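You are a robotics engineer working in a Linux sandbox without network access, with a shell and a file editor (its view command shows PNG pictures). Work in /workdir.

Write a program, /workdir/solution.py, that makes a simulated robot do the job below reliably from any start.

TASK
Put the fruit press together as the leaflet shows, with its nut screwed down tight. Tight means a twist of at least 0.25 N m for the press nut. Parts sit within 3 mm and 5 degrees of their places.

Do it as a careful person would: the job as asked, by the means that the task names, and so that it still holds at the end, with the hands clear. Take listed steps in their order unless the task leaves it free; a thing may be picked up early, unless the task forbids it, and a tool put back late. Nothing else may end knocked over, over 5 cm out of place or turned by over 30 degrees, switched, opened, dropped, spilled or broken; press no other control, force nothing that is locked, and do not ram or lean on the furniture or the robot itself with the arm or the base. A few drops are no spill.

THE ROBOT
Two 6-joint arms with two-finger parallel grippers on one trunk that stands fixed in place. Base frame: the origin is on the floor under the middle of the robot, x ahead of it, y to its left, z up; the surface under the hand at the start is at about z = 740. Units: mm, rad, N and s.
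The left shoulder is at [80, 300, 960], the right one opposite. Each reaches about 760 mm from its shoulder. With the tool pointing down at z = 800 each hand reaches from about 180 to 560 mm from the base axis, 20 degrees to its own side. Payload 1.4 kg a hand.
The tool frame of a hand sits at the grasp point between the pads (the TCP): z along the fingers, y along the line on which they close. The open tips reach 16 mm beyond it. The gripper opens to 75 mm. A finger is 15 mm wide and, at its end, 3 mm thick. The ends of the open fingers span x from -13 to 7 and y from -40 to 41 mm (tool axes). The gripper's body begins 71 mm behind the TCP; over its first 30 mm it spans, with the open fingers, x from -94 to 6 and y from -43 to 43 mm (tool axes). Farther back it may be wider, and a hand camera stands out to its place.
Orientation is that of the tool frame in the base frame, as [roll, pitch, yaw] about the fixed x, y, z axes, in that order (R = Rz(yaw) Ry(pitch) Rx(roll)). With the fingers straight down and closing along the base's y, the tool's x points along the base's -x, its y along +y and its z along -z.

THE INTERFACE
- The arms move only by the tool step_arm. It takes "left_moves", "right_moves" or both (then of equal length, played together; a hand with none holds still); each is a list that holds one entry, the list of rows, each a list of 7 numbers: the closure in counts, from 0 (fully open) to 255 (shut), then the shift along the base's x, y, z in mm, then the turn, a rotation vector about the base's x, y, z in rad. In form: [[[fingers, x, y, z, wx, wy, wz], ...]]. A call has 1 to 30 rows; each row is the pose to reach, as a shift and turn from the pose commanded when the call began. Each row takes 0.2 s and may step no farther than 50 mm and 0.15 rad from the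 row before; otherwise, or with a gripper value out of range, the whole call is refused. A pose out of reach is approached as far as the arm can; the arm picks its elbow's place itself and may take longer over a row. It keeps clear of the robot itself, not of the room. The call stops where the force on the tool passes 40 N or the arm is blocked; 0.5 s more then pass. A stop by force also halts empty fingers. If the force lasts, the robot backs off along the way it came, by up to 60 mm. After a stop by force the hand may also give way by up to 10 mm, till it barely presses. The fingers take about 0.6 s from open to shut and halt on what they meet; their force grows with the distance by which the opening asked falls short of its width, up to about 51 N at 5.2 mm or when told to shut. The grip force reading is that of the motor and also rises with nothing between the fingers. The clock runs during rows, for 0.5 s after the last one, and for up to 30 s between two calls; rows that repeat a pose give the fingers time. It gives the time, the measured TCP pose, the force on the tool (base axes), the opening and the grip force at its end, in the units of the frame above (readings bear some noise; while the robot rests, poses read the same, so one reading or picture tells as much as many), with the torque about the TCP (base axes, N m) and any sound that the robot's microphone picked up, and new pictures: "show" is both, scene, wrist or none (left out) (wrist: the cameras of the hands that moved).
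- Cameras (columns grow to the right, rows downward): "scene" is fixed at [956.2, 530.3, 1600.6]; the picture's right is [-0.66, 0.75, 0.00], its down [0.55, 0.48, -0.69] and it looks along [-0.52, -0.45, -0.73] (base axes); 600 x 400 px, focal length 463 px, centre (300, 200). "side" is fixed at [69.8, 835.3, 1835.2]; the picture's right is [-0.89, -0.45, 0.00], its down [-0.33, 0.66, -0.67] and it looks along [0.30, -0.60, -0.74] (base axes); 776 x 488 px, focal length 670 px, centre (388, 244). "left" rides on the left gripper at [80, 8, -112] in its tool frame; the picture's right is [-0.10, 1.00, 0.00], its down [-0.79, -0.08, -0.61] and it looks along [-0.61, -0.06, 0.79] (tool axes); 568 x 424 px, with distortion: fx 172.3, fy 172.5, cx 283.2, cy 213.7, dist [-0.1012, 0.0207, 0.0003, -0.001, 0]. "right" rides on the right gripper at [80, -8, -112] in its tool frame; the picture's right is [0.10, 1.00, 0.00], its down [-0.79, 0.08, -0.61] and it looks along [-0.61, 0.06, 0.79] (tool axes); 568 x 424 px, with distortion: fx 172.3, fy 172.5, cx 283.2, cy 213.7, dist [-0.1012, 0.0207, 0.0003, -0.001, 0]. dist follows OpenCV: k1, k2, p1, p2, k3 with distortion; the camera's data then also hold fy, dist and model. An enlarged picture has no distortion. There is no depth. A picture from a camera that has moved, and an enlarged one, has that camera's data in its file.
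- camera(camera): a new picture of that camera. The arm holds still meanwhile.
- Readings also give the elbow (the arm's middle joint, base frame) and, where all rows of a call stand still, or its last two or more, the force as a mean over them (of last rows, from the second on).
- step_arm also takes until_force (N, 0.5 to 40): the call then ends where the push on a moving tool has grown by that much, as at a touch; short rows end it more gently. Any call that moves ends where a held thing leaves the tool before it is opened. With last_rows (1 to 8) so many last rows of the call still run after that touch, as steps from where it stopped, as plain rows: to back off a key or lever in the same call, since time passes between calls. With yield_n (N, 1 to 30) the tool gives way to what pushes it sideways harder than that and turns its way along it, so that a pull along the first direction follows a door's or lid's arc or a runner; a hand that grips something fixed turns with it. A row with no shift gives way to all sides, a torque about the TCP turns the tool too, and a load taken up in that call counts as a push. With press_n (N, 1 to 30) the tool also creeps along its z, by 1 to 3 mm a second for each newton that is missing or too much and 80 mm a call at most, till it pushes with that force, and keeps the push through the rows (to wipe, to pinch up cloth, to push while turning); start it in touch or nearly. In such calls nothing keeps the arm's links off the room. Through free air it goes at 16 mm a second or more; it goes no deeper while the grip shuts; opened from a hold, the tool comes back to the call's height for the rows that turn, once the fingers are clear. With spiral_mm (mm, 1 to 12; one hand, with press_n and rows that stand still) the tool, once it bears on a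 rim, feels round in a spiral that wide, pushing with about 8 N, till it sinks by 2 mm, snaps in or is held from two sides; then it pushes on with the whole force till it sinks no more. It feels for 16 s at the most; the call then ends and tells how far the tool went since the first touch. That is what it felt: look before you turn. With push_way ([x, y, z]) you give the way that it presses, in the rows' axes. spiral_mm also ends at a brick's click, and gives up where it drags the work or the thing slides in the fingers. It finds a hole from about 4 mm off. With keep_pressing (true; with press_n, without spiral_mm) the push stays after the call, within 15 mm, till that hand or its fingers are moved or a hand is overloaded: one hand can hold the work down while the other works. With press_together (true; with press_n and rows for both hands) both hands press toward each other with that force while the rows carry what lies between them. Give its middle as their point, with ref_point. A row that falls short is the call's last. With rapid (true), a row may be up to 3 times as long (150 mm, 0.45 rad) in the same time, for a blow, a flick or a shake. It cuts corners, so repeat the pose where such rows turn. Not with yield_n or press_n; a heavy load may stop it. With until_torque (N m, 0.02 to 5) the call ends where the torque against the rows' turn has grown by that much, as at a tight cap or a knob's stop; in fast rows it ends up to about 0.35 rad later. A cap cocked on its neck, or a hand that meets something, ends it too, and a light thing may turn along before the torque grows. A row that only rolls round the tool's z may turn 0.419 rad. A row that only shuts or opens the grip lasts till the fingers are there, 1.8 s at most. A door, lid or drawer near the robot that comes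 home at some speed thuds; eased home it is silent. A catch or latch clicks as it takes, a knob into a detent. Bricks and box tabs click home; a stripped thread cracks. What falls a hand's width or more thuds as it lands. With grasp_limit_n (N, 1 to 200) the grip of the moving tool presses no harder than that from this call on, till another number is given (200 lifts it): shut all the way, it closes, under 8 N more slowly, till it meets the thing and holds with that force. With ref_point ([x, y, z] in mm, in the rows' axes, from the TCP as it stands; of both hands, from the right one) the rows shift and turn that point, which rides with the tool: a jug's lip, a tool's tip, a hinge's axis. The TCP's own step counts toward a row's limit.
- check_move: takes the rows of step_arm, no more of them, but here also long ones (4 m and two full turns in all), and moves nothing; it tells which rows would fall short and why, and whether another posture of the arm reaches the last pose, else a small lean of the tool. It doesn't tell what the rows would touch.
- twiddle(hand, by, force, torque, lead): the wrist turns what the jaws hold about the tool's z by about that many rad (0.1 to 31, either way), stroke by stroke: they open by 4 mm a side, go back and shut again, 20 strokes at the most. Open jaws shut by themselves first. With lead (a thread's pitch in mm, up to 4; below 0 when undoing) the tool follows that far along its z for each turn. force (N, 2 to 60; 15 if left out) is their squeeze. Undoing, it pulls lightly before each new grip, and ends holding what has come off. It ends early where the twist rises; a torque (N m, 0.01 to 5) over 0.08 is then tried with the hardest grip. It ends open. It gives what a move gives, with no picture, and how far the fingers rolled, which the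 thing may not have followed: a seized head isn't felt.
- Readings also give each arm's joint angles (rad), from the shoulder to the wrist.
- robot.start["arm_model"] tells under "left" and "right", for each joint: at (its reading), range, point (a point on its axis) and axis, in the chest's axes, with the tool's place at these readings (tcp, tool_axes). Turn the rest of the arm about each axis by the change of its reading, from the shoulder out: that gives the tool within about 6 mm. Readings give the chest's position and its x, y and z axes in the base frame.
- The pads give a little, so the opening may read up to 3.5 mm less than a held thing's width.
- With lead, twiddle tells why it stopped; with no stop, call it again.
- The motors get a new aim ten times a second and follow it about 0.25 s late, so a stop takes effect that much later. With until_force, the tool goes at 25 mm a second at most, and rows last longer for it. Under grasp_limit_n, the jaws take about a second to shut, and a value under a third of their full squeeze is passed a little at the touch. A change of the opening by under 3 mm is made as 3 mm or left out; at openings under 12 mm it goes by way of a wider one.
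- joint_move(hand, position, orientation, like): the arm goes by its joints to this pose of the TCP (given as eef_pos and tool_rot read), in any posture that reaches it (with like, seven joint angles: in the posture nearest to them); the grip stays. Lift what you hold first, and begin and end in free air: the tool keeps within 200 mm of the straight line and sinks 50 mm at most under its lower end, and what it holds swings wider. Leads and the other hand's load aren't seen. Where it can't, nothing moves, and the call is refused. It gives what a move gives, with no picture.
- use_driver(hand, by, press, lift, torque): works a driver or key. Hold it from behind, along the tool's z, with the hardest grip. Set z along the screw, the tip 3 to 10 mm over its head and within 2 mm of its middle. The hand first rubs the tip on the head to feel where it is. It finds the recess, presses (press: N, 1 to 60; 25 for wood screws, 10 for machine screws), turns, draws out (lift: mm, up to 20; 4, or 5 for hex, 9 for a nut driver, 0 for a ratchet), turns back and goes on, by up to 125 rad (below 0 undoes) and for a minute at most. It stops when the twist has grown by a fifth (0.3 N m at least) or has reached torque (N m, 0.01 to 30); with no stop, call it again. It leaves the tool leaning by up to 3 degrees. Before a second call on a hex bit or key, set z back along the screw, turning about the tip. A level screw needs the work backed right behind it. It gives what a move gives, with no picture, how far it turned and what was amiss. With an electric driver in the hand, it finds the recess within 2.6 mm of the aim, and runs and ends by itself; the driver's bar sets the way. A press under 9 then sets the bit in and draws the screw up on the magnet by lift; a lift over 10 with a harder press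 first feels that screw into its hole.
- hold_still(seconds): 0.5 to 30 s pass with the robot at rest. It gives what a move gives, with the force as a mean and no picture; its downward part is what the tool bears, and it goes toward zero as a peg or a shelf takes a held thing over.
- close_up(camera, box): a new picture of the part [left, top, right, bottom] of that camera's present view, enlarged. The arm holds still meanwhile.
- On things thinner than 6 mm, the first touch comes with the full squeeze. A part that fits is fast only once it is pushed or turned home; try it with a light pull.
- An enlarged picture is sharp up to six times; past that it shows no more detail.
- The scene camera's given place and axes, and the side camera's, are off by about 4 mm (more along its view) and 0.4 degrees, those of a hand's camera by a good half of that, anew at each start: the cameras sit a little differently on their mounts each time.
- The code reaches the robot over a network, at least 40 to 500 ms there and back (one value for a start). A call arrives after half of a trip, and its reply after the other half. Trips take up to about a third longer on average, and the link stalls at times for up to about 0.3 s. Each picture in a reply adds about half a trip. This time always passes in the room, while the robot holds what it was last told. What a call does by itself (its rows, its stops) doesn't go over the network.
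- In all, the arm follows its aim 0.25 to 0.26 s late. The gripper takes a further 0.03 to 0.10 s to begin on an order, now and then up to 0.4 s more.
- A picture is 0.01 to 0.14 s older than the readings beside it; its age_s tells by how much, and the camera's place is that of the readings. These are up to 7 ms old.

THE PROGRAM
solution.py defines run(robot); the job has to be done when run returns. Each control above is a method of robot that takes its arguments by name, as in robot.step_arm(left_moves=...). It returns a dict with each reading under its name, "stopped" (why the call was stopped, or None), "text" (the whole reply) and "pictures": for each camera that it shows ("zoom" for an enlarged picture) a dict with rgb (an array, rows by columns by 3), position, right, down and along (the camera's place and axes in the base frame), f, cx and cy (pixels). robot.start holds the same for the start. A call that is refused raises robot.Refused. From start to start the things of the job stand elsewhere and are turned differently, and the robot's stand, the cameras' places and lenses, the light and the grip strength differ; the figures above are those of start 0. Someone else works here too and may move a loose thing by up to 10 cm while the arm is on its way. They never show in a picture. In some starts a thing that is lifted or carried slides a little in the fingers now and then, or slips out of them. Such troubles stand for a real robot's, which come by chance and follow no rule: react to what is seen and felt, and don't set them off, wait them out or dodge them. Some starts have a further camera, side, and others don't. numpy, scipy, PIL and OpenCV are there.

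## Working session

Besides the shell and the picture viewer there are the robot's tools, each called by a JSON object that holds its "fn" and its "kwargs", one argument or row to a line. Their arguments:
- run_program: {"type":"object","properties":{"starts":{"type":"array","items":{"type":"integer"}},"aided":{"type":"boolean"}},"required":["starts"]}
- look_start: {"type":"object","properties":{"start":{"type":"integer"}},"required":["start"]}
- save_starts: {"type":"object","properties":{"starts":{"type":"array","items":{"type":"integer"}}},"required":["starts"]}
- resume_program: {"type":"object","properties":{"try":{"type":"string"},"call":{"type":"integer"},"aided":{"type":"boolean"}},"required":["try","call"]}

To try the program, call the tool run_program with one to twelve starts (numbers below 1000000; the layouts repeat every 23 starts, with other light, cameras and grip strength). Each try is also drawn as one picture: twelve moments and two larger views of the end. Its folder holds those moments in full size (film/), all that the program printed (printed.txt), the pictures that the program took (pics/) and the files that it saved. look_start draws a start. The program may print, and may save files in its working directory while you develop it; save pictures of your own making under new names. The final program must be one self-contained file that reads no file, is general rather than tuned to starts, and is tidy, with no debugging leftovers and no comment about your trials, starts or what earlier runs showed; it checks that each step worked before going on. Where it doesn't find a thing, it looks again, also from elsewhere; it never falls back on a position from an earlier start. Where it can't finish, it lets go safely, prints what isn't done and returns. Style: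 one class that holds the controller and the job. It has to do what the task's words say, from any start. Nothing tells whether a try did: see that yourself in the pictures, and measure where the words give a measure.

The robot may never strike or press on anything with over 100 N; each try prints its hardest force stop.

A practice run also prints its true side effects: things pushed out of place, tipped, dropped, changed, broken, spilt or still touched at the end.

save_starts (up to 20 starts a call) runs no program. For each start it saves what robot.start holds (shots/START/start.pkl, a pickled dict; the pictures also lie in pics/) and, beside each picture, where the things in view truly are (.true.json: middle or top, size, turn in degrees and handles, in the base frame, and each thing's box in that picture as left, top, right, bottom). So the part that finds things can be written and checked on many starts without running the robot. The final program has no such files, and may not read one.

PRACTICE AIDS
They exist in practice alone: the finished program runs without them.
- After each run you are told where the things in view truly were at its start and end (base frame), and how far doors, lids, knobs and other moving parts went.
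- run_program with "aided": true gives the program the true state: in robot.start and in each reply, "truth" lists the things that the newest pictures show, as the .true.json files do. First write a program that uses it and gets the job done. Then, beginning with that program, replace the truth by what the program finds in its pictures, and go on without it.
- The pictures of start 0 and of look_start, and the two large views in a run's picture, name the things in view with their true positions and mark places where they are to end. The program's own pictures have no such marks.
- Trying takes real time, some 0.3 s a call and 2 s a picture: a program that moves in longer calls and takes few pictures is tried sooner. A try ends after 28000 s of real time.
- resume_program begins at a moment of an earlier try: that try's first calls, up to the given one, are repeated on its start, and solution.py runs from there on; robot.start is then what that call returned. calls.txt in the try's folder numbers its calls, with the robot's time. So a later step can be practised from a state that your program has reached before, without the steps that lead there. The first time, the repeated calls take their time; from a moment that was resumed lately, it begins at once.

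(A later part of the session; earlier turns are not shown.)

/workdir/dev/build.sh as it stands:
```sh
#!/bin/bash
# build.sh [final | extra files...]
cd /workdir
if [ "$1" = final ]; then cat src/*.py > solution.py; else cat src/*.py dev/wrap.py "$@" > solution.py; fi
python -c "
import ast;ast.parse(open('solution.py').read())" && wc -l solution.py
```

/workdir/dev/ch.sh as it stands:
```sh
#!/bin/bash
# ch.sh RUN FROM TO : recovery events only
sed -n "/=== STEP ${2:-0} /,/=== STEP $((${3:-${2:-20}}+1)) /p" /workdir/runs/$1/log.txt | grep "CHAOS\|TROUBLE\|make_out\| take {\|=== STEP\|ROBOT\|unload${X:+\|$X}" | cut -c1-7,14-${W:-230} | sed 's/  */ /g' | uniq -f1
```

View /workdir/pics/m023.png

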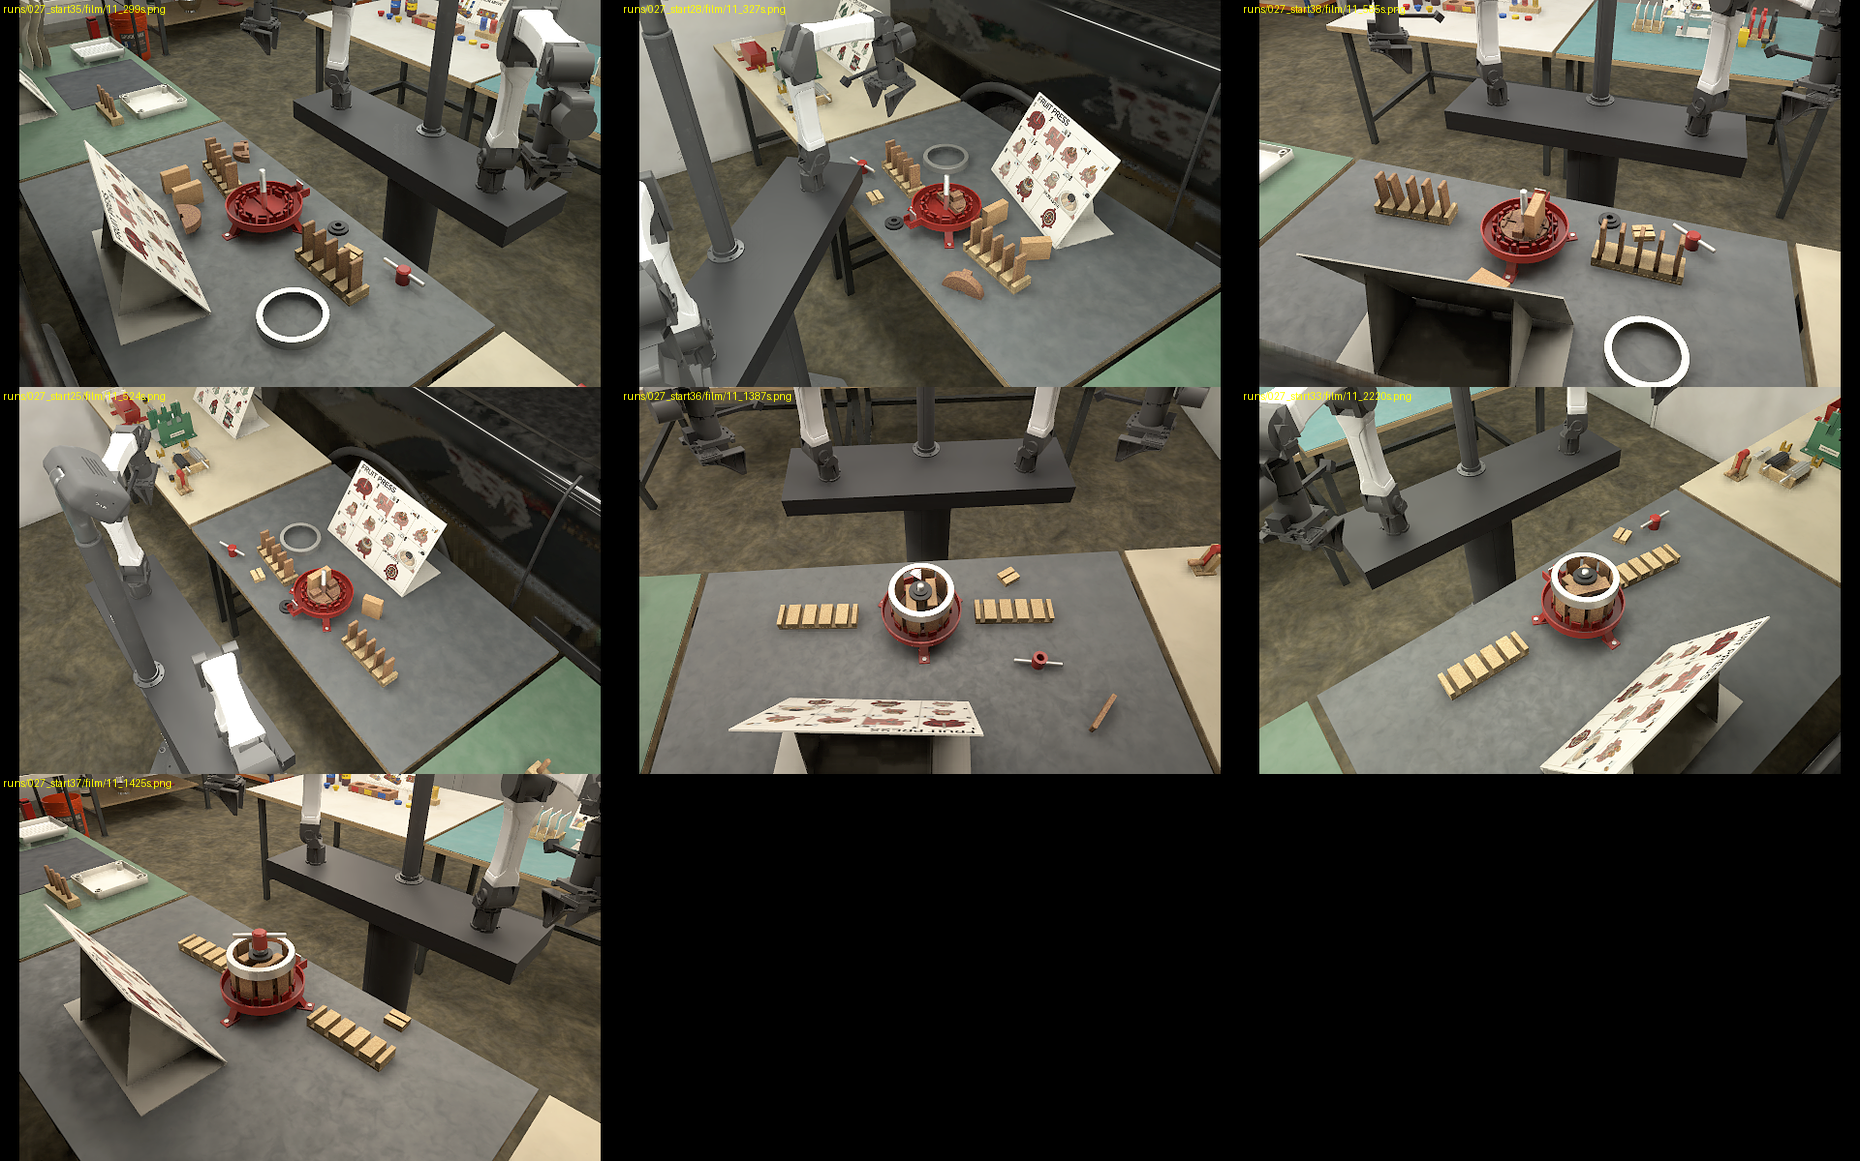

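```bash
cd /workdir; W=250 dev/ch.sh 027_start36 13 15; echo; W=250 dev/ch.sh 027_start37 14 14; for s in 25 28 33 35 36 37 38; do echo $s $(grep -c "CHAOS slip" runs/027_start$s/log.txt) $(grep -c "TROUBLE.*slipped" runs/027_start$s/log.txt); done
```

```text
 971.9 === STEP 13 after call 485
 971.9 take {stave right merit 4.12 w10/24 lean 15 pad [ 0. 0. 85.] [503.5 -237.5 748.2 y86.7 t0.3] -> [-63.9 20.8 45.0 y162.0 t0.0]}
 997.7 CHAOS slip stave at [458.2 -27.9 809.8 y162.2 t0.2] local [-64.13 22.89 69.75] open 0.0
 997.7 TROUBLE the stave slipped out of the fingers
1008.8 make_out stave (v129 v130 v131) True [458.0 -29.7 785.8 y162.0 t0.1] truth []
1008.8 === STEP 14 after call 509
1008.8 take {stave left merit 3.98 w10/24 lean 25 pad [ 0. 0. 86.] [522.2 235.8 749.7 y86.7 t0.2] -> [-63.9 -20.8 45.0 y18.0 t0.0]}
1038.5 CHAOS slip stave at [439.4 -51.2 919.3 y24.5 t6.9] local [-82.9 -0.49 179.27] open 0.0
1038.5 TROUBLE the stave slipped out of the fingers
1058.0 make_out stave (v133 v134 v135) True [384.1 63.9 745.0 y-169.4 t89.8] truth [([358.0, 108.0, 745.0], 29.0, 90)]
1058.0 take {stave left merit 3.25 w33/47 lean -55 pad [-7. 0. 66.] [384.1 63.9 745.0 y-169.4 t89.8] -> [-63.9 -20.8 45.0 y18.0 t0.0]}
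1110.3 === STEP 15 after call 553
1110.3 take {hoop left merit 3.78 w14/28 lean 50 pad [70. 0. 21.] [741.0 264.8 740.0 y84.1 t0.0] -> [0.0 0.0 126.0 y70.0 t0.0]}
1131.6 TROUBLE the fingers do not get around the hoop
1133.1 ROBOT step_arm None ['heard: thud']
1143.1 make_out hoop (v142 v143 v144) True [740.2 265.3 740.7 y-5.4 t0.8] truth [([738.0, 265.0, 751.0], -64.0, 0)]
1143.1 take {hoop left merit 3.76 w14/28 lean 45 pad [70. 0. 21.] [740.2 265.3 740.7 y-135.4 t0.8] -> [0.0 0.0 126.0 y180.0 t0.0]}
1174.7 === STEP 16 after call 592

 723.5 === STEP 14 after call 448
 723.5 take {stave left merit 3.98 w10/24 lean 25 pad [ 0. 0. 86.] [519.8 322.9 748.4 y91.2 t0.4] -> [-63.9 -20.8 45.0 y18.0 t0.0]}
 744.1 ROBOT step_arm None ['heard: thud, thud, thud']
 745.3 CHAOS slip stave at [466.7 -13.4 916.0 y21.4 t6.6] local [-92.97 -11.48 176.04] open 0.0
 745.3 TROUBLE the stave slipped out of the fingers
 763.4 make_out stave (v111 v112 v113) False [467.5 -12.2 740.0 y21.6 t6.6] truth [([-906.0, 732.0, 16.0], -116.0, 90)]
 770.0 make_out stave (v111 v112 v113 v114 v115) False [467.5 -12.2 740.0 y21.6 t6.6] truth [([-906.0, 732.0, 16.0], -116.0, 90)]
 785.3 make_out stave (v116 v117 v118) False [467.6 -12.1 740.0 y21.6 t6.6] truth [([-906.0, 732.0, 16.0], -116.0, 90)]
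 795.4 make_out stave (v116 v117 v118 v119 v120) False [467.6 -12.1 740.0 y21.6 t6.6] truth [([-906.0, 732.0, 16.0], -116.0, 90)]
 815.4 make_out stave (v121 v122 v123) False [467.7 -12.1 740.0 y21.6 t6.6] truth [([-906.0, 732.0, 16.0], -116.0, 90)]
 828.2 make_out stave (v121 v122 v123 v124 v125) False [467.7 -12.1 740.0 y21.6 t6.6] truth [([-906.0, 732.0, 16.0], -116.0, 90)]
 828.2 TROUBLE the stave is lost
 852.2 make_out stave (v126 v127 v128) False [467.7 -12.1 740.0 y21.6 t6.6] truth [([-906.0, 732.0, 16.0], -116.0, 90)]
 859.1 make_out stave (v126 v127 v128 v129 v130) False [467.7 -12.1 740.0 y21.6 t6.6] truth [([-906.0, 732.0, 16.0], -116.0, 90)]
 874.0 make_out stave (v131 v132 v133) False [467.7 -12.0 740.0 y21.6 t6.6] truth [([-906.0, 732.0, 16.0], -116.0, 90)]
 883.7 make_out stave (v131 v132 v133 v134 v135) False [467.7 -12.0 740.0 y21.6 t6.6] truth [([-906.0, 732.0, 16.0], -116.0, 90)]
 904.2 make_out stave (v136 v137 v138) False [467.8 -12.0 740.0 y21.6 t6.6] truth [([-906.0, 732.0, 16.0], -116.0, 90)]
 916.1 make_out stave (v136 v137 v138 v139 v140) False [467.8 -12.0 740.0 y21.6 t6.6] truth [([-906.0, 732.0, 16.0], -116.0, 90)]
 916.1 TROUBLE the stave is lost
 940.0 make_out stave (v141 v142 v143) False [467.8 -12.0 740.0 y21.6 t6.6] truth [([-906.0, 732.0, 16.0], -116.0, 90)]
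 946.7 make_out stave (v141 v142 v143 v144 v145) False [467.8 -12.0 740.0 y21.6 t6.6] truth [([-906.0, 732.0, 16.0], -116.0, 90)]
 961.6 make_out stave (v146 v147 v148) False [467.8 -12.0 740.0 y21.6 t6.6] truth [([-906.0, 732.0, 16.0], -116.0, 90)]
 971.4 make_out stave (v146 v147 v148 v149 v150) False [467.8 -12.0 740.0 y21.6 t6.6] truth [([-906.0, 732.0, 16.0], -116.0, 90)]
 991.1 make_out stave (v151 v152 v153) False [467.9 -12.0 740.0 y21.6 t6.6] truth [([-906.0, 732.0, 16.0], -116.0, 90)]
1004.2 make_out stave (v151 v152 v153 v154 v155) False [467.9 -12.0 740.0 y21.6 t6.6] truth [([-906.0, 732.0, 16.0], -116.0, 90)]
1004.2 TROUBLE the stave is lost
1028.2 make_out stave (v156 v157 v158) False [467.9 -12.0 740.0 y21.6 t6.6] truth [([-906.0, 732.0, 16.0], -116.0, 90)]
1034.8 make_out stave (v156 v157 v158 v159 v160) False [467.9 -11.9 740.0 y21.6 t6.6] truth [([-906.0, 732.0, 16.0], -116.0, 90)]
1049.3 make_out stave (v161 v162 v163) False [467.9 -11.9 740.0 y21.6 t6.6] truth [([-906.0, 732.0, 16.0], -116.0, 90)]
1058.9 make_out stave (v161 v162 v163 v164 v165) False [467.9 -11.9 740.0 y21.6 t6.6] truth [([-906.0, 732.0, 16.0], -116.0, 90)]
1078.3 make_out stave (v166 v167 v168) False [467.9 -11.9 740.0 y21.6 t6.6] truth [([-906.0, 732.0, 16.0], -116.0, 90)]
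1091.0 make_out stave (v166 v167 v168 v169 v170) False [467.9 -11.9 740.0 y21.6 t6.6] truth [([-906.0, 732.0, 16.0], -116.0, 90)]
1091.0 TROUBLE the stave is lost
1115.0 make_out stave (v171 v172 v173) False [467.9 -11.9 740.0 y21.6 t6.6] truth [([-906.0, 732.0, 16.0], -116.0, 90)]
1122.1 make_out stave (v171 v172 v173 v174 v175) False [468.0 -11.9 740.0 y21.6 t6.6] truth [([-906.0, 732.0, 16.0], -116.0, 90)]
1136.8 make_out stave (v176 v177 v178) False [468.0 -11.9 740.0 y21.6 t6.6] truth [([-906.0, 732.0, 16.0], -116.0, 90)]
1146.7 make_out stave (v176 v177 v178 v179 v180) False [468.0 -11.9 740.0 y21.6 t6.6] truth [([-906.0, 732.0, 16.0], -116.0, 90)]
1166.0 make_out stave (v181 v182 v183) False [468.0 -11.8 740.0 y21.6 t6.6] truth [([-906.0, 732.0, 16.0], -116.0, 90)]
1178.6 make_out stave (v181 v182 v183 v184 v185) False [468.0 -11.8 740.0 y21.6 t6.6] truth [([-906.0, 732.0, 16.0], -116.0, 90)]
1178.6 TROUBLE the stave is lost
1201.3 make_out stave (v186 v187 v188) False [468.0 -11.8 740.0 y21.6 t6.6] truth [([-906.0, 732.0, 16.0], -116.0, 90)]
1208.0 make_out stave (v186 v187 v188 v189 v190) False [468.0 -11.8 740.0 y21.6 t6.6] truth [([-906.0, 732.0, 16.0], -116.0, 90)]
1223.1 make_out stave (v191 v192 v193) False [468.0 -11.8 740.0 y21.6 t6.6] truth [([-906.0, 732.0, 16.0], -116.0, 90)]
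1232.8 make_out stave (v191 v192 v193 v194 v195) False [468.0 -11.8 740.0 y21.6 t6.6] truth [([-906.0, 732.0, 16.0], -116.0, 90)]
1252.0 make_out stave (v196 v197 v198) False [468.1 -11.8 740.0 y21.6 t6.6] truth [([-906.0, 732.0, 16.0], -116.0, 90)]
1264.1 make_out stave (v196 v197 v198 v199 v200) False [468.1 -11.8 740.0 y21.6 t6.6] truth [([-906.0, 732.0, 16.0], -116.0, 90)]
1264.1 TROUBLE the stave is lost
1264.1 CHAOS FAILED 14 stave the stave is lost
1280.4 === STEP 15 after call 619
25 3 4
28 1 1
33 7 8
35 1 1
36 6 6
37 4 4
38 3 3
```

```bash
cd /workdir; W=200 dev/ch.sh 027_start25 1 4 | cut -c1-190; grep -n -B12 "TROUBLE.*slipped" runs/027_start33/log.txt | grep -v "fit \|travel" | grep "slip\|ROBOT\|take" | cut -c1-190
```

```text
 127.7 === STEP 1 after call 52
 127.7 take {half plate left merit 2.63 w7/21 lean 55 pad [11. 43. 33.] [428.1 -132.5 740.0 y26.5 t0.0] -> [0.0 0.0 45.0 y-0.0 t0.0]}
 143.8 ROBOT step_arm None ['heard: thud']
 145.0 CHAOS slip half plate at [587.2 -29.4 977.9 y8.6 t14.7] local [ 13.81 -31.05 237.86] open 0.0
 145.0 TROUBLE the half plate slipped out of the fingers
 164.8 make_out half plate (v21 v22 v23) False [586.2 -31.2 740.0 y8.4 t14.8] truth [([479.0, -181.0, 761.0], 62.0, 0), ([458.0, -289.0, 761.0], -107.0, 0)]
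 170.1 make_out half plate (v21 v22 v23 v24 v25) False [586.2 -31.2 740.0 y8.4 t14.8] truth [([479.0, -181.0, 761.0], 62.0, 0), ([458.0, -289.0, 761.0], -107.0, 0)]
 181.8 make_out half plate (v26 v27 v28) True [508.6 -193.7 740.6 y152.4 t0.8] truth [([479.0, -181.0, 761.0], 62.0, 0), ([458.0, -289.0, 761.0], -107.0, 0)]
 181.8 take {half plate right merit 3.82 w24/38 lean 20 pad [42. 0. 38.] [508.6 -193.7 740.6 y152.4 t0.8] -> [-141.1 -156.0 0.0 y-60.0 t0.0] RELAY}
 217.2 take {half plate right merit 2.63 w7/21 lean 55 pad [11. 43. 33.] [432.4 -154.4 740.0 y-60.0 t0.0] -> [0.0 0.0 45.0 y-0.0 t0.0]}
 248.5 === STEP 2 after call 121
 248.5 take {half plate right merit 3.96 w34/48 lean 15 pad [33. 0. 34.] [432.7 -278.4 740.0 y-18.5 t0.0] -> [-83.2 -289.1 0.0 y-180.0 t0.0] RELAY}
 269.0 ROBOT step_arm None ['heard: thud']
 270.2 CHAOS slip half plate at [429.0 -246.0 836.6 y-106.1 t5.0] local [-144.39 -247.41 96.55] open 0.0
 270.2 TROUBLE the half plate slipped out of the fingers
 280.1 make_out half plate (v37 v38 v39) True [434.5 -239.9 741.4 y-110.9 t0.8] truth [([600.0, -1.0, 806.0], -90.0, 0), ([421.0, -269.0, 761.0], 159.0, 0)]
 280.1 take {half plate right merit 4.05 w24/38 lean 30 pad [38. 0. 35.] [434.5 -239.9 741.4 y-110.9 t0.8] -> [0.0 0.0 45.0 y180.0 t0.0]}
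 323.7 === STEP 3 after call 166
 323.7 take {block right merit 3.71 w24/38 lean 55 pad [ 0. 34. 53.] [752.4 -194.3 740.0 y77.9 t0.0] -> [-0.0 25.5 67.0 y90.0 t0.0]}
 338.6 ROBOT step_arm stopped in row 4 (right hand): the held thing left the tool; the commanded pose is now the measured one ['stopped in row 4 (right hand): the held thing left the tool; t
 338.6 TROUBLE the block slipped out of the fingers
 348.7 make_out block (v46 v47 v48) True [720.9 -179.2 739.2 y78.2 t0.8] truth [([717.0, -181.0, 773.0], -101.0, 0), ([652.0, -320.0, 773.0], -112.0, 0)]
 348.7 take {block right merit 3.82 w24/38 lean 45 pad [ 0. -30. 53.] [720.9 -179.2 739.2 y-101.8 t0.8] -> [0.0 25.5 67.0 y-90.0 t0.0]}
 384.2 CHAOS move block [655.2 -319.3 740.0 y67.6 t0.0] -> [658.0 -256.5 740.0 y72.5 t0.0]
 384.2 === STEP 4 after call 212
 384.2 take {block right merit 3.90 w24/38 lean 30 pad [ 0. 34. 52.] [658.0 -256.5 740.0 y72.5 t0.0] -> [0.0 -25.5 67.0 y90.0 t0.0]}
 389.0 TROUBLE the block is not where it was
 400.0 make_out block (v55 v56 v57) True [655.4 -318.5 739.4 y68.2 t0.7] truth [([571.0, 25.0, 840.0], -89.0, 0), ([652.0, -320.0, 773.0], -112.0, 0)]
 400.0 take {block right merit 3.78 w24/38 lean 30 pad [ 0. -34. 58.] [655.4 -318.5 739.4 y-111.8 t0.7] -> [0.0 -25.5 67.0 y-90.0 t0.0]}
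 420.1 CHAOS slip block at [581.0 -33.7 848.1 y-90.9 t1.5] local [ 8.05 -35.82 108.09] open 0.0
 420.1 TROUBLE the block slipped out of the fingers
 431.2 make_out block (v59 v60 v61) True [661.3 -105.3 779.9 y28.2 t90.2] truth [([571.0, 25.0, 840.0], -89.0, 0), ([674.0, -136.0, 780.0], -152.0, 90)]
 431.2 TROUBLE no hand can bring the block to its place
 448.8 make_out block (v62 v63 v64) True [661.3 -105.0 779.6 y27.8 t89.9] truth [([571.0, 25.0, 840.0], -89.0, 0), ([674.0, -136.0, 780.0], -152.0, 90)]
 448.8 TROUBLE no hand can bring the block to its place
 467.6 make_out block (v65 v66 v67) True [661.3 -104.9 779.7 y28.0 t90.0] truth [([571.0, 25.0, 840.0], -89.0, 0), ([674.0, -136.0, 780.0], -152.0, 90)]
 467.6 TROUBLE no hand can bring the block to its place
 486.4 make_out block (v68 v69 v70) True [661.3 -104.7 779.6 y27.9 t90.0] truth [([571.0, 25.0, 840.0], -89.0, 0), ([674.0, -136.0, 780.0], -152.0, 90)]
 486.4 TROUBLE no hand can bring the block to its place
 503.8 make_out block (v71 v72 v73) True [661.3 -104.7 779.6 y28.0 t90.1] truth [([571.0, 25.0, 840.0], -89.0, 0), ([674.0, -136.0, 780.0], -152.0, 90)]
 503.8 TROUBLE no hand can bring the block to its place
 503.8 CHAOS FAILED 4 block no hand can bring the block to its place
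77- 112.7   183     CHAOS slip strainer at [397.7 -51.7 819.0 y0.0 t0.1] local [-119.26   -1.28   79.04] open 0.0
79: 112.7   183     TROUBLE the strainer slipped out of the fingers
112- 161.7   239    ROBOT step_arm stopped in row 4 (left hand): the held thing left the tool; the commanded pose is now the measured one ['stopped in row 4 (left hand): the held thing left 
114: 161.7   239    TROUBLE the strainer slipped out of the fingers
238- 332.6   471     ROBOT step_arm None ['heard: thud']
239- 334.1   472     CHAOS slip half plate at [539.6 -44.8 862.2 y0.2 t4.6] local [ 22.46   5.52 122.18] open 0.0
241: 334.1   472     TROUBLE the half plate slipped out of the fingers
317- 434.5   590     CHAOS slip half plate at [373.6 -406.4 819.0 y26.0 t2.9] local [-143.85 -355.44   78.96] open 0.0
319: 434.5   590     TROUBLE the half plate slipped out of the fingers
358- 478.0   635   take {half plate right merit 4.05 w24/38 lean 30 pad [38.  0. 35.] [421.7 -425.1 740.0 y150.0 t0.0] -> [0.0 0.0 45.0 y180.0 t0.0]}
367- 489.4   645     ROBOT step_arm stopped in row 1 (right hand): the held thing left the tool; the commanded pose is now the measured one ['stopped in row 1 (right hand): the held thing le
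369: 489.4   645     TROUBLE the half plate slipped out of the fingers
823- 939.8  1331   take {stave right merit 4.08 w10/24 lean 30 pad [ 0.  0. 86.] [493.0 -281.8 748.4 y87.6 t0.2] -> [0.0 67.2 45.0 y90.0 t0.0]}
833- 957.7  1352     CHAOS slip stave at [515.1 16.2 900.3 y90.3 t8.6] local [ -1.1   66.92 160.25] open 0.0
835: 957.7  1352     TROUBLE the stave slipped out of the fingers
1038-1204.5  1767    CHAOS slip stave at [454.8 -28.9 811.6 y162.0 t0.4] local [-61.53  21.81  71.58] open 0.0
1040:1204.5  1767    TROUBLE the stave slipped out of the fingers
1273-1549.2  2265   take {collar left merit 4.05 w36/50 lean 35 pad [ 0.  0. 19.] [395.9 35.6 740.0 y15.0 t0.0] -> [0.0 0.0 133.0 y30.0 t0.0]}
1283-1565.8  2279     CHAOS slip collar at [438.9 50.7 882.0 y18.8 t6.0] local [-77.63 101.13 142.02] open 0.0
1285:1565.8  2279     TROUBLE the collar slipped out of the fingers
```

```bash
cd /workdir; awk '$1>=323 && $1<=340' runs/027_start25/log.txt | cut -c1-200; echo; awk '$1>=140 && $1<=163' runs/027_start33/log.txt | cut -c1-200; echo;  awk '$1>=477 && $1<=500' runs/027_start33/log.txt | cut -c1-200
```

```text
 323.7   481     . call 164 r 4 miss [-1.07  1.45 -0.12] F [-0.4 -0.1 -0.9] open 33.5
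 323.7   483    fit BASE (v43) sup 0.66 n 951 [0.0 0.1 -0.1 | -0.0 -0.0 -0.0] [573.3 1.7 739.9 y-0.0 t0.0] 
 323.7   484    fit BASE (v44) sup 0.65 n 1057 [-0.5 1.4 0.7 | 0.1 -0.0 0.1] [572.7 3.0 740.7 y0.1 t0.1] 
 323.7   484    fit PLATE (v43 v44) sup 0.76 n 334 [0.3 -0.9 -0.1 | 0.1 -0.9 0.2] [573.7 0.8 784.9 y-179.8 t0.9] TRUE-EST [-3.82 -1.61  0.63] yaw 90.0 tilt 0
 323.7   484  === STEP 3 after call 166
 323.7   484  do_step 3
 323.7   484   choose (block[752.4 -194.3 740.0 y77.9 t0.0] block[655.4 -319.5 740.0 y67.6 t0.0]) ([0.0 25.5 67.0 y90.0 t0.0] [0.0 -25.5 67.0 y-90.0 t0.0])
 323.7   485    -> {block right merit 3.71 w24/38 lean 55 pad [ 0. 34. 53.] [752.4 -194.3 740.0 y77.9 t0.0] -> [-0.0 25.5 67.0 y90.0 t0.0]}
 323.7   485   take {block right merit 3.71 w24/38 lean 55 pad [ 0. 34. 53.] [752.4 -194.3 740.0 y77.9 t0.0] -> [-0.0 25.5 67.0 y90.0 t0.0]}
 323.7   485    travel right [710.9 -185.5 836.5 y167.9 t125.0]
 328.7   490     . call 167 r 13 miss [ 1.72 -2.09  4.4 ] F [-5.2 -2.   0.2] open 38.5
 328.7   491    fit BLOCK (v45) sup 0.68 n 76 [-1.2 -2.2 -2.6 | -0.4 0.0 -0.6] [751.2 -196.5 737.4 y77.3 t0.4] TRUE-EST [-2.2   2.31  2.55] yaw -101.0 tilt 0
 329.9   491    . call 169 r 2 miss [ 1.58 -1.32  3.88] F [0.3 0.1 0.7] open 38.5
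 330.8   492    . call 170 r 1 miss [ 1.28 -1.32  1.81] F [-1.9 -1.4  1. ] open 38.5
 332.2   494    . call 171 r 4 miss [-1.02  1.01 -1.38] F [-3.9 -1.6  2.3] open 38.5
 333.0   495    . call 172 r 1 miss [-0.36  1.98  1.68] F [-0.7  0.2  0.6] open 38.5
 333.8   495    . call 173 r 1 miss [ 0.01 -0.38  0.48] F [-2.1 -1.1  0.8] open 38.5
 336.5   499    . call 175 r 4 miss [-1.21 -1.99 -4.73] F [-1.   0.8 -2.3] open 23.4
 336.5   499   put {block right merit 3.71 w24/38 lean 55 pad [ 0. 34. 53.] [752.4 -194.3 740.0 y77.9 t0.0] -> [-0.0 25.5 67.0 y90.0 t0.0]}
 336.5   499    travel right [531.5 35.1 897.2 y180.0 t125.0]
 338.6   502     ROBOT step_arm stopped in row 4 (right hand): the held thing left the tool; the commanded pose is now the measured one ['stopped in row 4 (right hand): the held thing left the tool; t
 338.6   502     . call 176 r 17 miss [ 167.21 -166.55    8.33] F [ 0.3 -1.   0.6] open 0.0
 338.6   502     TROUBLE the block slipped out of the fingers
 338.6   502   free_hand

 141.6   216      . call 50 r 24 miss [0.43 1.12 2.69] F [1.  0.4 0.5] open 74.9
 149.7   224     . call 52 l 33 miss [-1.53  0.39 -1.4 ] F [ 0.7 -0.3  0.5] open 44.2
 149.7   226    fit STRAINER (v19) sup 0.63 n 66 [-2.8 -2.8 -0.4 | 0.1 -0.0 -1.9] [340.0 0.3 741.9 y65.0 t90.9] 
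 151.1   227    . call 54 l 1 miss [-0.35  1.08 -0.73] F [0.1 0.5 0.5] open 44.2
 152.4   228    . call 55 l 3 miss [-2.38  2.24 -0.42] F [-1.8  4.   0. ] open 44.2
 153.3   229    . call 56 l 1 miss [-2.29  2.07  2.39] F [-1.8  2.   1.6] open 43.8
 154.2   230    . call 57 l 1 miss [-2.07  2.15  2.46] F [-1.9  2.5  3.4] open 43.8
 155.1   231    . call 58 l 1 miss [-1.7   1.98  2.5 ] F [-2.1  2.5  1.9] open 43.8
 156.0   232    . call 59 l 1 miss [-0.48  1.34  3.  ] F [-1.6 -2.5  0.5] open 43.8
 156.9   233    . call 60 l 1 miss [-0.26  1.37  2.49] F [ 0.2 -3.3  3. ] open 43.8
 157.9   233    . call 61 l 1 miss [-0.23  1.58  2.49] F [ 0.  -2.7  1.6] open 43.8
 158.8   235    . call 62 l 1 miss [-0.75  0.95  5.63] F [-1.4  0.3  4.6] open 43.8
 161.7   239    ROBOT step_arm stopped in row 4 (left hand): the held thing left the tool; the commanded pose is now the measured one ['stopped in row 4 (left hand): the held thing left the tool; the 
 161.7   239    . call 64 l 4 miss [ 2.74 -2.81 -4.98] F [ 0.3  0.4 -0.7] open 0.0
 161.7   239    TROUBLE the strainer slipped out of the fingers
 161.7   239   free_hand

 478.0   635     . call 224 r 4 miss [0.14 0.22 1.4 ] F [ 0.   0.7 -1.5] open 43.2
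 478.0   635   choose (half plate[421.7 -425.1 740.0 y150.0 t0.0]) ([0.0 0.0 45.0 y180.0 t0.0])
 478.0   635    -> {half plate right merit 4.05 w24/38 lean 30 pad [38.  0. 35.] [421.7 -425.1 740.0 y150.0 t0.0] -> [0.0 0.0 45.0 y180.0 t0.0]}
 478.0   635   take {half plate right merit 4.05 w24/38 lean 30 pad [38.  0. 35.] [421.7 -425.1 740.0 y150.0 t0.0] -> [0.0 0.0 45.0 y180.0 t0.0]}
 478.0   635    travel right [383.4 -403.0 822.1 y150.0 t150.0]
 482.1   638     . call 225 r 15 miss [ 0.82 -2.19  2.07] F [ 2.3 -0.2  1.1] open 38.4
 482.1   639    fit PLATE (v48) sup 0.67 n 234 [2.1 -2.7 -0.5 | -0.5 -0.5 -0.5] [423.8 -427.7 739.5 y149.5 t0.7] TRUE-EST [1.79 3.6  0.85] yaw 60.0 tilt 0
 483.6   640    . call 227 r 2 miss [ 0.49 -0.51 -1.27] F [0.7 0.7 0.8] open 38.4
 485.0   641    . call 228 r 3 miss [-0.79 -0.56 -1.24] F [ 0.3 -0.6  2.3] open 38.4
 487.9   644    . call 230 r 4 miss [-0.93 -0.34  0.57] F [ 0.  -0.2 -1.6] open 24.3
 487.9   644   put {half plate right merit 4.05 w24/38 lean 30 pad [38.  0. 35.] [421.7 -425.1 740.0 y150.0 t0.0] -> [0.0 0.0 45.0 y180.0 t0.0]}
 487.9   644    travel right [459.8 -50.7 868.8 y-179.9 t150.3]
 489.4   645     ROBOT step_arm stopped in row 1 (right hand): the held thing left the tool; the commanded pose is now the measured one ['stopped in row 1 (right hand): the held thing left the tool; t
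 489.4   645     . call 231 r 26 miss [ -70.35 -355.98  -49.83] F [ 2.1 -1.1 -1.4] open 0.0
 489.4   645     TROUBLE the half plate slipped out of the fingers
 489.4   645   free_hand
 492.9   648    . call 234 r 3 miss [-1.08 -1.79  0.29] F [ 0.4  0.1 -1.7] open 9.9
 492.9   648   hunt half plate[429.8 -426.8 740.0 y149.5 t2.0] [0.0 0.0 45.0 y180.0 t0.0]
 492.9   648    travel right [366.4 -422.2 998.6 y-151.4 t159.9]
 496.5   652     . call 235 r 14 miss [-1.41 -0.44 -4.37] F [-0.9  1.3 -2.1] open 74.9
 496.5   653    fit BASE (v49) sup 0.73 n 246 [-0.6 -1.7 -1.9 | -0.2 0.1 -0.0] [516.0 -52.3 738.1 y0.1 t0.2] 
 496.5   653    travel right [395.2 -365.4 998.6 y117.0 t159.9]
```

```bash
cd /workdir; dev/build.sh
(for i in $(seq 1 60); do free -m | awk '/Mem/{print $3,$7}'; sleep 60; done > /tmp/mem.txt 2>&1 &)
```

```text
2017 solution.py
```

{"fn": "run_program", "kwargs": {
  "starts": [56,58,59,60,61,34,51,48],
  "aided": true
}}

```text
start 56: the program ran to its end; ended at 915 s after 570 calls; force stops 0; side effects: none; picture: runs/028_start56/film.png
truly, at the start (base frame, mm): oak stave middle [522.0, 270.0, 798.0], turned -98.0 degrees; oak stave middle [516.0, 228.0, 798.0], turned -98.0 degrees; oak stave middle [510.0, 187.0, 798.0], turned -98.0 degrees; oak stave middle [505.0, 145.0, 798.0], turned -98.0 degrees; oak stave middle [499.0, 103.0, 798.0], turned -98.0 degrees; oak stave middle [498.0, -239.0, 798.0], turned -93.0 degrees; oak stave middle [496.0, -281.0, 798.0], turned -93.0 degrees; oak stave middle [494.0, -323.0, 798.0], turned -93.0 degrees; oak stave middle [492.0, -365.0, 798.0], turned -93.0 degrees; oak stave middle [490.0, -407.0, 798.0], turned -93.0 degrees; steel hoop middle [699.0, 240.0, 751.0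], turned -82.0 degrees; half plate middle [372.0, -242.0, 761.0], turned -86.0 degrees; press block middle [653.0, -217.0, 773.0], turned -111.0 degrees; half plate middle [400.0, -408.0, 761.0], turned -70.0 degrees; press block middle [599.0, -349.0, 773.0], turned -107.0 degrees; thrust collar middle [400.0, 35.0, 748.0], turned -87.0 degrees
truly, at the end (base frame, mm): oak stave middle [584.0, -29.0, 835.0], turned -162.0 degrees; oak stave middle [457.0, -71.0, 835.0], turned -162.0 degrees; oak stave middle [560.0, 4.0, 835.0], turned -126.0 degrees; oak stave middle [481.0, -105.0, 835.0], turned -126.0 degrees; oak stave middle [457.0, -30.0, 835.0], turned 162.0 degrees; oak stave middle [481.0, 4.0, 835.0], turned -54.0 degrees; oak stave middle [520.0, 17.0, 835.0], turned -90.0 degrees; oak stave middle [520.0, -117.0, 835.0], turned -90.0 degrees; oak stave middle [560.0, -104.0, 835.0], turned -54.0 degrees; oak stave middle [584.0, -70.0, 835.0], turned -18.0 degrees; steel hoop middle [521.0, -50.0, 876.0], turned -116.0 degrees; half plate middle [550.0, -51.0, 806.0], turned -90.0 degrees; press block middle [520.0, -25.0, 840.0], turned -90.0 degrees; half plate middle [490.0, -51.0, 806.0], turned 90.0 degrees; press block middle [522.0, -75.0, 840.0], turned -90.0 degrees; thrust collar middle [520.0, -51.0, 881.0], turned -81.0 degrees
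the half plate slipped out of the fingers; trying again
the press is put together and its nut is tight

start 58: the program ran to its end; ended at 902 s after 606 calls; force stops 0; side effects: none; picture: runs/028_start58/film.png
truly, at the start (base frame, mm): oak stave middle [509.0, 307.0, 798.0], turned -89.0 degrees; oak stave middle [510.0, 265.0, 798.0], turned -89.0 degrees; oak stave middle [511.0, 223.0, 798.0], turned -89.0 degrees; oak stave middle [511.0, 181.0, 798.0], turned -89.0 degrees; oak stave middle [512.0, 139.0, 798.0], turned -89.0 degrees; oak stave middle [527.0, -209.0, 798.0], turned -98.0 degrees; oak stave middle [522.0, -250.0, 798.0], turned -98.0 degrees; oak stave middle [516.0, -292.0, 798.0], turned -98.0 degrees; oak stave middle [510.0, -334.0, 798.0], turned -98.0 degrees; oak stave middle [505.0, -375.0, 798.0], turned -98.0 degrees; steel hoop middle [660.0, 284.0, 751.0], turned -100.0 degrees; half plate middle [377.0, -245.0, 761.0], turned -95.0 degrees; press block middle [651.0, -243.0, 773.0], turned -91.0 degrees; half plate middle [394.0, -399.0, 761.0], turned -118.0 degrees; press block middle [644.0, -338.0, 773.0], turned -93.0 degrees; thrust collar middle [384.0, 94.0, 748.0], turned -81.0 degrees
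truly, at the end (base frame, mm): oak stave middle [520.0, 17.0, 835.0], turned -90.0 degrees; oak stave middle [457.0, -71.0, 835.0], turned -162.0 degrees; oak stave middle [481.0, 4.0, 835.0], turned -54.0 degrees; oak stave middle [559.0, 5.0, 835.0], turned -126.0 degrees; oak stave middle [584.0, -29.0, 835.0], turned -162.0 degrees; oak stave middle [457.0, -29.0, 835.0], turned -18.0 degrees; oak stave middle [481.0, -104.0, 835.0], turned -126.0 degrees; oak stave middle [520.0, -117.0, 835.0], turned -90.0 degrees; oak stave middle [560.0, -104.0, 835.0], turned -54.0 degrees; oak stave middle [584.0, -70.0, 835.0], turned -18.0 degrees; steel hoop middle [519.0, -50.0, 876.0], turned -122.0 degrees; half plate middle [491.0, -49.0, 806.0], turned 90.0 degrees; press block middle [520.0, -25.0, 840.0], turned -90.0 degrees; half plate middle [551.0, -50.0, 806.0], turned -90.0 degrees; press block middle [520.0, -76.0, 840.0], turned -91.0 degrees; thrust collar middle [521.0, -51.0, 881.0], turned -51.0 degrees
the press is put together and its nut is tight

start 59: the program ran to its end; ended at 954 s after 576 calls; force stops 0; side effects: none; picture: runs/028_start59/film.png
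truly, at the start (base frame, mm): oak stave middle [522.0, 278.0, 798.0], turned -93.0 degrees; oak stave middle [520.0, 236.0, 798.0], turned -93.0 degrees; oak stave middle [517.0, 194.0, 798.0], turned -93.0 degrees; oak stave middle [515.0, 152.0, 798.0], turned -93.0 degrees; oak stave middle [512.0, 110.0, 798.0], turned -93.0 degrees; oak stave middle [502.0, -236.0, 798.0], turned -93.0 degrees; oak stave middle [500.0, -278.0, 798.0], turned -93.0 degrees; oak stave middle [497.0, -320.0, 798.0], turned -93.0 degrees; oak stave middle [495.0, -361.0, 798.0], turned -93.0 degrees; oak stave middle [493.0, -403.0, 798.0], turned -93.0 degrees; steel hoop middle [738.0, 265.0, 751.0], turned -64.0 degrees; half plate middle [395.0, -190.0, 761.0], turned -69.0 degrees; press block middle [627.0, -209.0, 773.0], turned -127.0 degrees; half plate middle [403.0, -336.0, 761.0], turned -74.0 degrees; press block middle [607.0, -283.0, 773.0], turned -91.0 degrees; thrust collar middle [373.0, 1.0, 748.0], turned -83.0 degrees
truly, at the end (base frame, mm): oak stave middle [560.0, 4.0, 835.0], turned -126.0 degrees; oak stave middle [457.0, -71.0, 835.0], turned -162.0 degrees; oak stave middle [457.0, -29.0, 835.0], turned 162.0 degrees; oak stave middle [520.0, 17.0, 835.0], turned -90.0 degrees; oak stave middle [481.0, 4.0, 835.0], turned -54.0 degrees; oak stave middle [481.0, -104.0, 835.0], turned -126.0 degrees; oak stave middle [520.0, -117.0, 835.0], turned -90.0 degrees; oak stave middle [560.0, -104.0, 835.0], turned -54.0 degrees; oak stave middle [584.0, -70.0, 835.0], turned -18.0 degrees; oak stave middle [584.0, -29.0, 835.0], turned 18.0 degrees; steel hoop middle [521.0, -48.0, 877.0], turned -53.0 degrees; half plate middle [549.0, -50.0, 806.0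], turned -90.0 degrees; press block middle [520.0, -23.0, 840.0], turned -89.0 degrees; half plate middle [491.0, -50.0, 806.0], turned 90.0 degrees; press block middle [521.0, -75.0, 840.0], turned -90.0 degrees; thrust collar middle [520.0, -51.0, 881.0], turned -54.0 degrees
the hoop slipped out of the fingers; trying again
the press is put together and its nut is tight

start 60: the program ran to its end; ended at 896 s after 604 calls; force stops 0; side effects: none; picture: runs/028_start60/film.png
truly, at the start (base frame, mm): oak stave middle [530.0, 324.0, 798.0], turned -89.0 degrees; oak stave middle [530.0, 282.0, 798.0], turned -89.0 degrees; oak stave middle [531.0, 240.0, 798.0], turned -89.0 degrees; oak stave middle [532.0, 198.0, 798.0], turned -89.0 degrees; oak stave middle [533.0, 156.0, 798.0], turned -89.0 degrees; oak stave middle [548.0, -156.0, 798.0], turned -85.0 degrees; oak stave middle [551.0, -197.0, 798.0], turned -85.0 degrees; oak stave middle [554.0, -239.0, 798.0], turned -85.0 degrees; oak stave middle [558.0, -281.0, 798.0], turned -85.0 degrees; oak stave middle [561.0, -323.0, 798.0], turned -85.0 degrees; steel hoop middle [731.0, 331.0, 751.0], turned -82.0 degrees; half plate middle [443.0, -80.0, 761.0], turned -94.0 degrees; press block middle [671.0, -199.0, 773.0], turned -101.0 degrees; half plate middle [443.0, -290.0, 761.0], turned -84.0 degrees; press block middle [674.0, -251.0, 773.0], turned -91.0 degrees; thrust collar middle [427.0, 177.0, 748.0], turned -84.0 degrees
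truly, at the end (base frame, mm): oak stave middle [531.0, -54.0, 835.0], turned -126.0 degrees; oak stave middle [531.0, 54.0, 835.0], turned -54.0 degrees; oak stave middle [634.0, 21.0, 835.0], turned 18.0 degrees; oak stave middle [570.0, 67.0, 835.0], turned -90.0 degrees; oak stave middle [610.0, 54.0, 835.0], turned -126.0 degrees; oak stave middle [506.0, -21.0, 835.0], turned 18.0 degrees; oak stave middle [633.0, -21.0, 835.0], turned -17.0 degrees; oak stave middle [506.0, 20.0, 835.0], turned -18.0 degrees; oak stave middle [570.0, -67.0, 835.0], turned -90.0 degrees; oak stave middle [609.0, -54.0, 835.0], turned -54.0 degrees; steel hoop middle [569.0, 1.0, 876.0], turned -135.0 degrees; half plate middle [599.0, 1.0, 806.0], turned -90.0 degrees; press block middle [571.0, -26.0, 840.0], turned -90.0 degrees; half plate middle [541.0, 1.0, 806.0], turned 90.0 degrees; press block middle [572.0, 26.0, 840.0], turned -89.0 degrees; thrust collar middle [571.0, 0.0, 881.0], turned -38.0 degrees
the press is put together and its nut is tight

start 61: the program ran to its end; ended at 912 s after 595 calls; force stops 0; side effects: none; picture: runs/028_start61/film.png
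truly, at the start (base frame, mm): oak stave middle [510.0, 299.0, 798.0], turned -90.0 degrees; oak stave middle [510.0, 257.0, 798.0], turned -90.0 degrees; oak stave middle [510.0, 215.0, 798.0], turned -90.0 degrees; oak stave middle [510.0, 173.0, 798.0], turned -90.0 degrees; oak stave middle [510.0, 131.0, 798.0], turned -90.0 degrees; oak stave middle [486.0, -274.0, 798.0], turned -86.0 degrees; oak stave middle [488.0, -316.0, 798.0], turned -86.0 degrees; oak stave middle [491.0, -358.0, 798.0], turned -86.0 degrees; oak stave middle [494.0, -400.0, 798.0], turned -86.0 degrees; oak stave middle [496.0, -442.0, 798.0], turned -86.0 degrees; steel hoop middle [739.0, 265.0, 751.0], turned -100.0 degrees; half plate middle [401.0, -245.0, 761.0], turned -83.0 degrees; press block middle [534.0, -204.0, 773.0], turned -116.0 degrees; half plate middle [384.0, -407.0, 761.0], turned -95.0 degrees; press block middle [637.0, -249.0, 773.0], turned -96.0 degrees; thrust collar middle [379.0, 125.0, 748.0], turned -73.0 degrees
truly, at the end (base frame, mm): oak stave middle [584.0, -30.0, 835.0], turned -162.0 degrees; oak stave middle [456.0, -70.0, 835.0], turned -162.0 degrees; oak stave middle [560.0, 4.0, 835.0], turned -126.0 degrees; oak stave middle [481.0, -104.0, 835.0], turned -126.0 degrees; oak stave middle [456.0, -29.0, 835.0], turned 162.0 degrees; oak stave middle [481.0, 4.0, 835.0], turned -54.0 degrees; oak stave middle [520.0, 17.0, 835.0], turned -90.0 degrees; oak stave middle [520.0, -117.0, 835.0], turned -90.0 degrees; oak stave middle [560.0, -104.0, 835.0], turned -54.0 degrees; oak stave middle [583.0, -71.0, 835.0], turned -18.0 degrees; steel hoop middle [519.0, -50.0, 876.0], turned -156.0 degrees; half plate middle [550.0, -50.0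, 806.0], turned -90.0 degrees; press block middle [520.0, -76.0, 840.0], turned -90.0 degrees; half plate middle [491.0, -49.0, 806.0], turned 90.0 degrees; press block middle [519.0, -24.0, 840.0], turned -90.0 degrees; thrust collar middle [520.0, -51.0, 881.0], turned -39.0 degrees
the half plate is not where it was; trying again
the press is put together and its nut is tight

start 34: the program ran to its end; ended at 926 s after 574 calls; force stops 0; side effects: none; picture: runs/028_start34/film.png
truly, at the start (base frame, mm): oak stave middle [174.0, 610.0, 798.0], turned -39.0 degrees; oak stave middle [207.0, 584.0, 798.0], turned -39.0 degrees; oak stave middle [240.0, 558.0, 798.0], turned -39.0 degrees; oak stave middle [273.0, 531.0, 798.0], turned -39.0 degrees; oak stave middle [305.0, 505.0, 798.0], turned -39.0 degrees; oak stave middle [578.0, 187.0, 798.0], turned -42.0 degrees; oak stave middle [609.0, 158.0, 798.0], turned -42.0 degrees; oak stave middle [640.0, 130.0, 798.0], turned -42.0 degrees; oak stave middle [671.0, 102.0, 798.0], turned -42.0 degrees; oak stave middle [702.0, 74.0, 798.0], turned -42.0 degrees; steel hoop middle [335.0, 726.0, 751.0], turned -13.0 degrees; half plate middle [447.0, 206.0, 761.0], turned -25.0 degrees; press block middle [579.0, 311.0, 773.0], turned -15.0 degrees; half plate middle [536.0, 68.0, 761.0], turned -55.0 degrees; press block middle [730.0, 236.0, 773.0], turned -12.0 degrees; thrust collar middle [271.0, 380.0, 748.0], turned -61.0 degrees
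truly, at the end (base frame, mm): oak stave middle [486.0, 320.0, 835.0], turned -45.0 degrees; oak stave middle [428.0, 434.0, 835.0], turned -81.0 degrees; oak stave middle [373.0, 378.0, 835.0], turned -9.0 degrees; oak stave middle [498.0, 398.0, 835.0], turned -153.0 degrees; oak stave middle [468.0, 426.0, 835.0], turned -117.0 degrees; oak stave middle [505.0, 358.0, 835.0], turned -9.0 degrees; oak stave middle [391.0, 415.0, 835.0], turned -45.0 degrees; oak stave middle [449.0, 302.0, 835.0], turned 99.0 degrees; oak stave middle [408.0, 308.0, 835.0], turned 62.0 degrees; oak stave middle [379.0, 338.0, 835.0], turned 27.0 degrees; steel hoop middle [439.0, 367.0, 877.0], turned -92.0 degrees; half plate middle [461.0, 389.0, 806.0], turned -45.0 degrees; press block middle [421.0, 385.0, 840.0], turned 135.0 degrees; half plate middle [416.0, 346.0, 806.0], turned 135.0 degrees; press block middle [456.0, 348.0, 840.0], turned 135.0 degrees; thrust collar middle [439.0, 367.0, 881.0], turned 179.0 degrees
the press is put together and its nut is tight

start 51: the program ran to its end; ended at 868 s after 581 calls; force stops 0; side effects: none; picture: runs/028_start51/film.png
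truly, at the start (base frame, mm): oak stave middle [206.0, 604.0, 798.0], turned -49.0 degrees; oak stave middle [234.0, 573.0, 798.0], turned -49.0 degrees; oak stave middle [262.0, 541.0, 798.0], turned -49.0 degrees; oak stave middle [289.0, 510.0, 798.0], turned -49.0 degrees; oak stave middle [317.0, 478.0, 798.0], turned -49.0 degrees; oak stave middle [541.0, 256.0, 798.0], turned -42.0 degrees; oak stave middle [573.0, 228.0, 798.0], turned -42.0 degrees; oak stave middle [604.0, 200.0, 798.0], turned -42.0 degrees; oak stave middle [635.0, 172.0, 798.0], turned -42.0 degrees; oak stave middle [666.0, 144.0, 798.0], turned -42.0 degrees; steel hoop middle [379.0, 684.0, 751.0], turned -74.0 degrees; half plate middle [444.0, 190.0, 761.0], turned -15.0 degrees; press block middle [580.0, 386.0, 773.0], turned -41.0 degrees; half plate middle [639.0, 39.0, 761.0], turned -41.0 degrees; press block middle [703.0, 260.0, 773.0], turned -74.0 degrees; thrust collar middle [292.0, 318.0, 748.0], turned -73.0 degrees
truly, at the end (base frame, mm): oak stave middle [372.0, 378.0, 835.0], turned -9.0 degrees; oak stave middle [391.0, 415.0, 835.0], turned -45.0 degrees; oak stave middle [469.0, 428.0, 835.0], turned -117.0 degrees; oak stave middle [428.0, 434.0, 835.0], turned -81.0 degrees; oak stave middle [498.0, 398.0, 835.0], turned -153.0 degrees; oak stave middle [486.0, 321.0, 835.0], turned -45.0 degrees; oak stave middle [505.0, 357.0, 835.0], turned -9.0 degrees; oak stave middle [449.0, 302.0, 835.0], turned -81.0 degrees; oak stave middle [379.0, 337.0, 835.0], turned -153.0 degrees; oak stave middle [408.0, 308.0, 835.0], turned 63.0 degrees; steel hoop middle [439.0, 369.0, 876.0], turned -32.0 degrees; half plate middle [418.0, 346.0, 806.0], turned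 135.0 degrees; press block middle [455.0, 349.0, 840.0], turned -45.0 degrees; half plate middle [459.0, 388.0, 806.0], turned -45.0 degrees; press block middle [422.0, 386.0, 840.0], turned -45.0 degrees; thrust collar middle [438.0, 367.0, 881.0], turned -113.0 degrees
the press is put together and its nut is tight

start 48: the program ran to its end; ended at 980 s after 624 calls; force stops 0; side effects: none; picture: runs/028_start48/film.png
truly, at the start (base frame, mm): oak stave middle [538.0, 317.0, 798.0], turned -93.0 degrees; oak stave middle [536.0, 275.0, 798.0], turned -93.0 degrees; oak stave middle [534.0, 233.0, 798.0], turned -93.0 degrees; oak stave middle [531.0, 191.0, 798.0], turned -93.0 degrees; oak stave middle [529.0, 149.0, 798.0], turned -93.0 degrees; oak stave middle [548.0, -187.0, 798.0], turned -89.0 degrees; oak stave middle [549.0, -229.0, 798.0], turned -89.0 degrees; oak stave middle [550.0, -271.0, 798.0], turned -89.0 degrees; oak stave middle [550.0, -313.0, 798.0], turned -89.0 degrees; oak stave middle [551.0, -355.0, 798.0], turned -89.0 degrees; steel hoop middle [675.0, 291.0, 751.0], turned -92.0 degrees; half plate middle [451.0, -121.0, 761.0], turned -63.0 degrees; press block middle [749.0, -194.0, 773.0], turned -101.0 degrees; half plate middle [458.0, -288.0, 761.0], turned -108.0 degrees; press block middle [652.0, -320.0, 773.0], turned -112.0 degrees; thrust collar middle [457.0, 53.0, 748.0], turned -85.0 degrees
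truly, at the end (base frame, mm): oak stave middle [506.0, -21.0, 835.0], turned -162.0 degrees; oak stave middle [531.0, -54.0, 835.0], turned -126.0 degrees; oak stave middle [570.0, 67.0, 835.0], turned -90.0 degrees; oak stave middle [610.0, 54.0, 835.0], turned -126.0 degrees; oak stave middle [634.0, 20.0, 835.0], turned -162.0 degrees; oak stave middle [506.0, 21.0, 835.0], turned -18.0 degrees; oak stave middle [531.0, 54.0, 835.0], turned -54.0 degrees; oak stave middle [570.0, -67.0, 835.0], turned -90.0 degrees; oak stave middle [610.0, -54.0, 835.0], turned -54.0 degrees; oak stave middle [634.0, -20.0, 835.0], turned -18.0 degrees; steel hoop middle [569.0, 1.0, 876.0], turned -108.0 degrees; half plate middle [601.0, 1.0, 806.0], turned -90.0 degrees; press block middle [570.0, 25.0, 840.0], turned -89.0 degrees; half plate middle [541.0, 0.0, 806.0], turned 90.0 degrees; press block middle [571.0, -26.0, 840.0], turned -90.0 degrees; thrust collar middle [571.0, 0.0, 881.0], turned -115.0 degrees
the press is put together and its nut is tight
```

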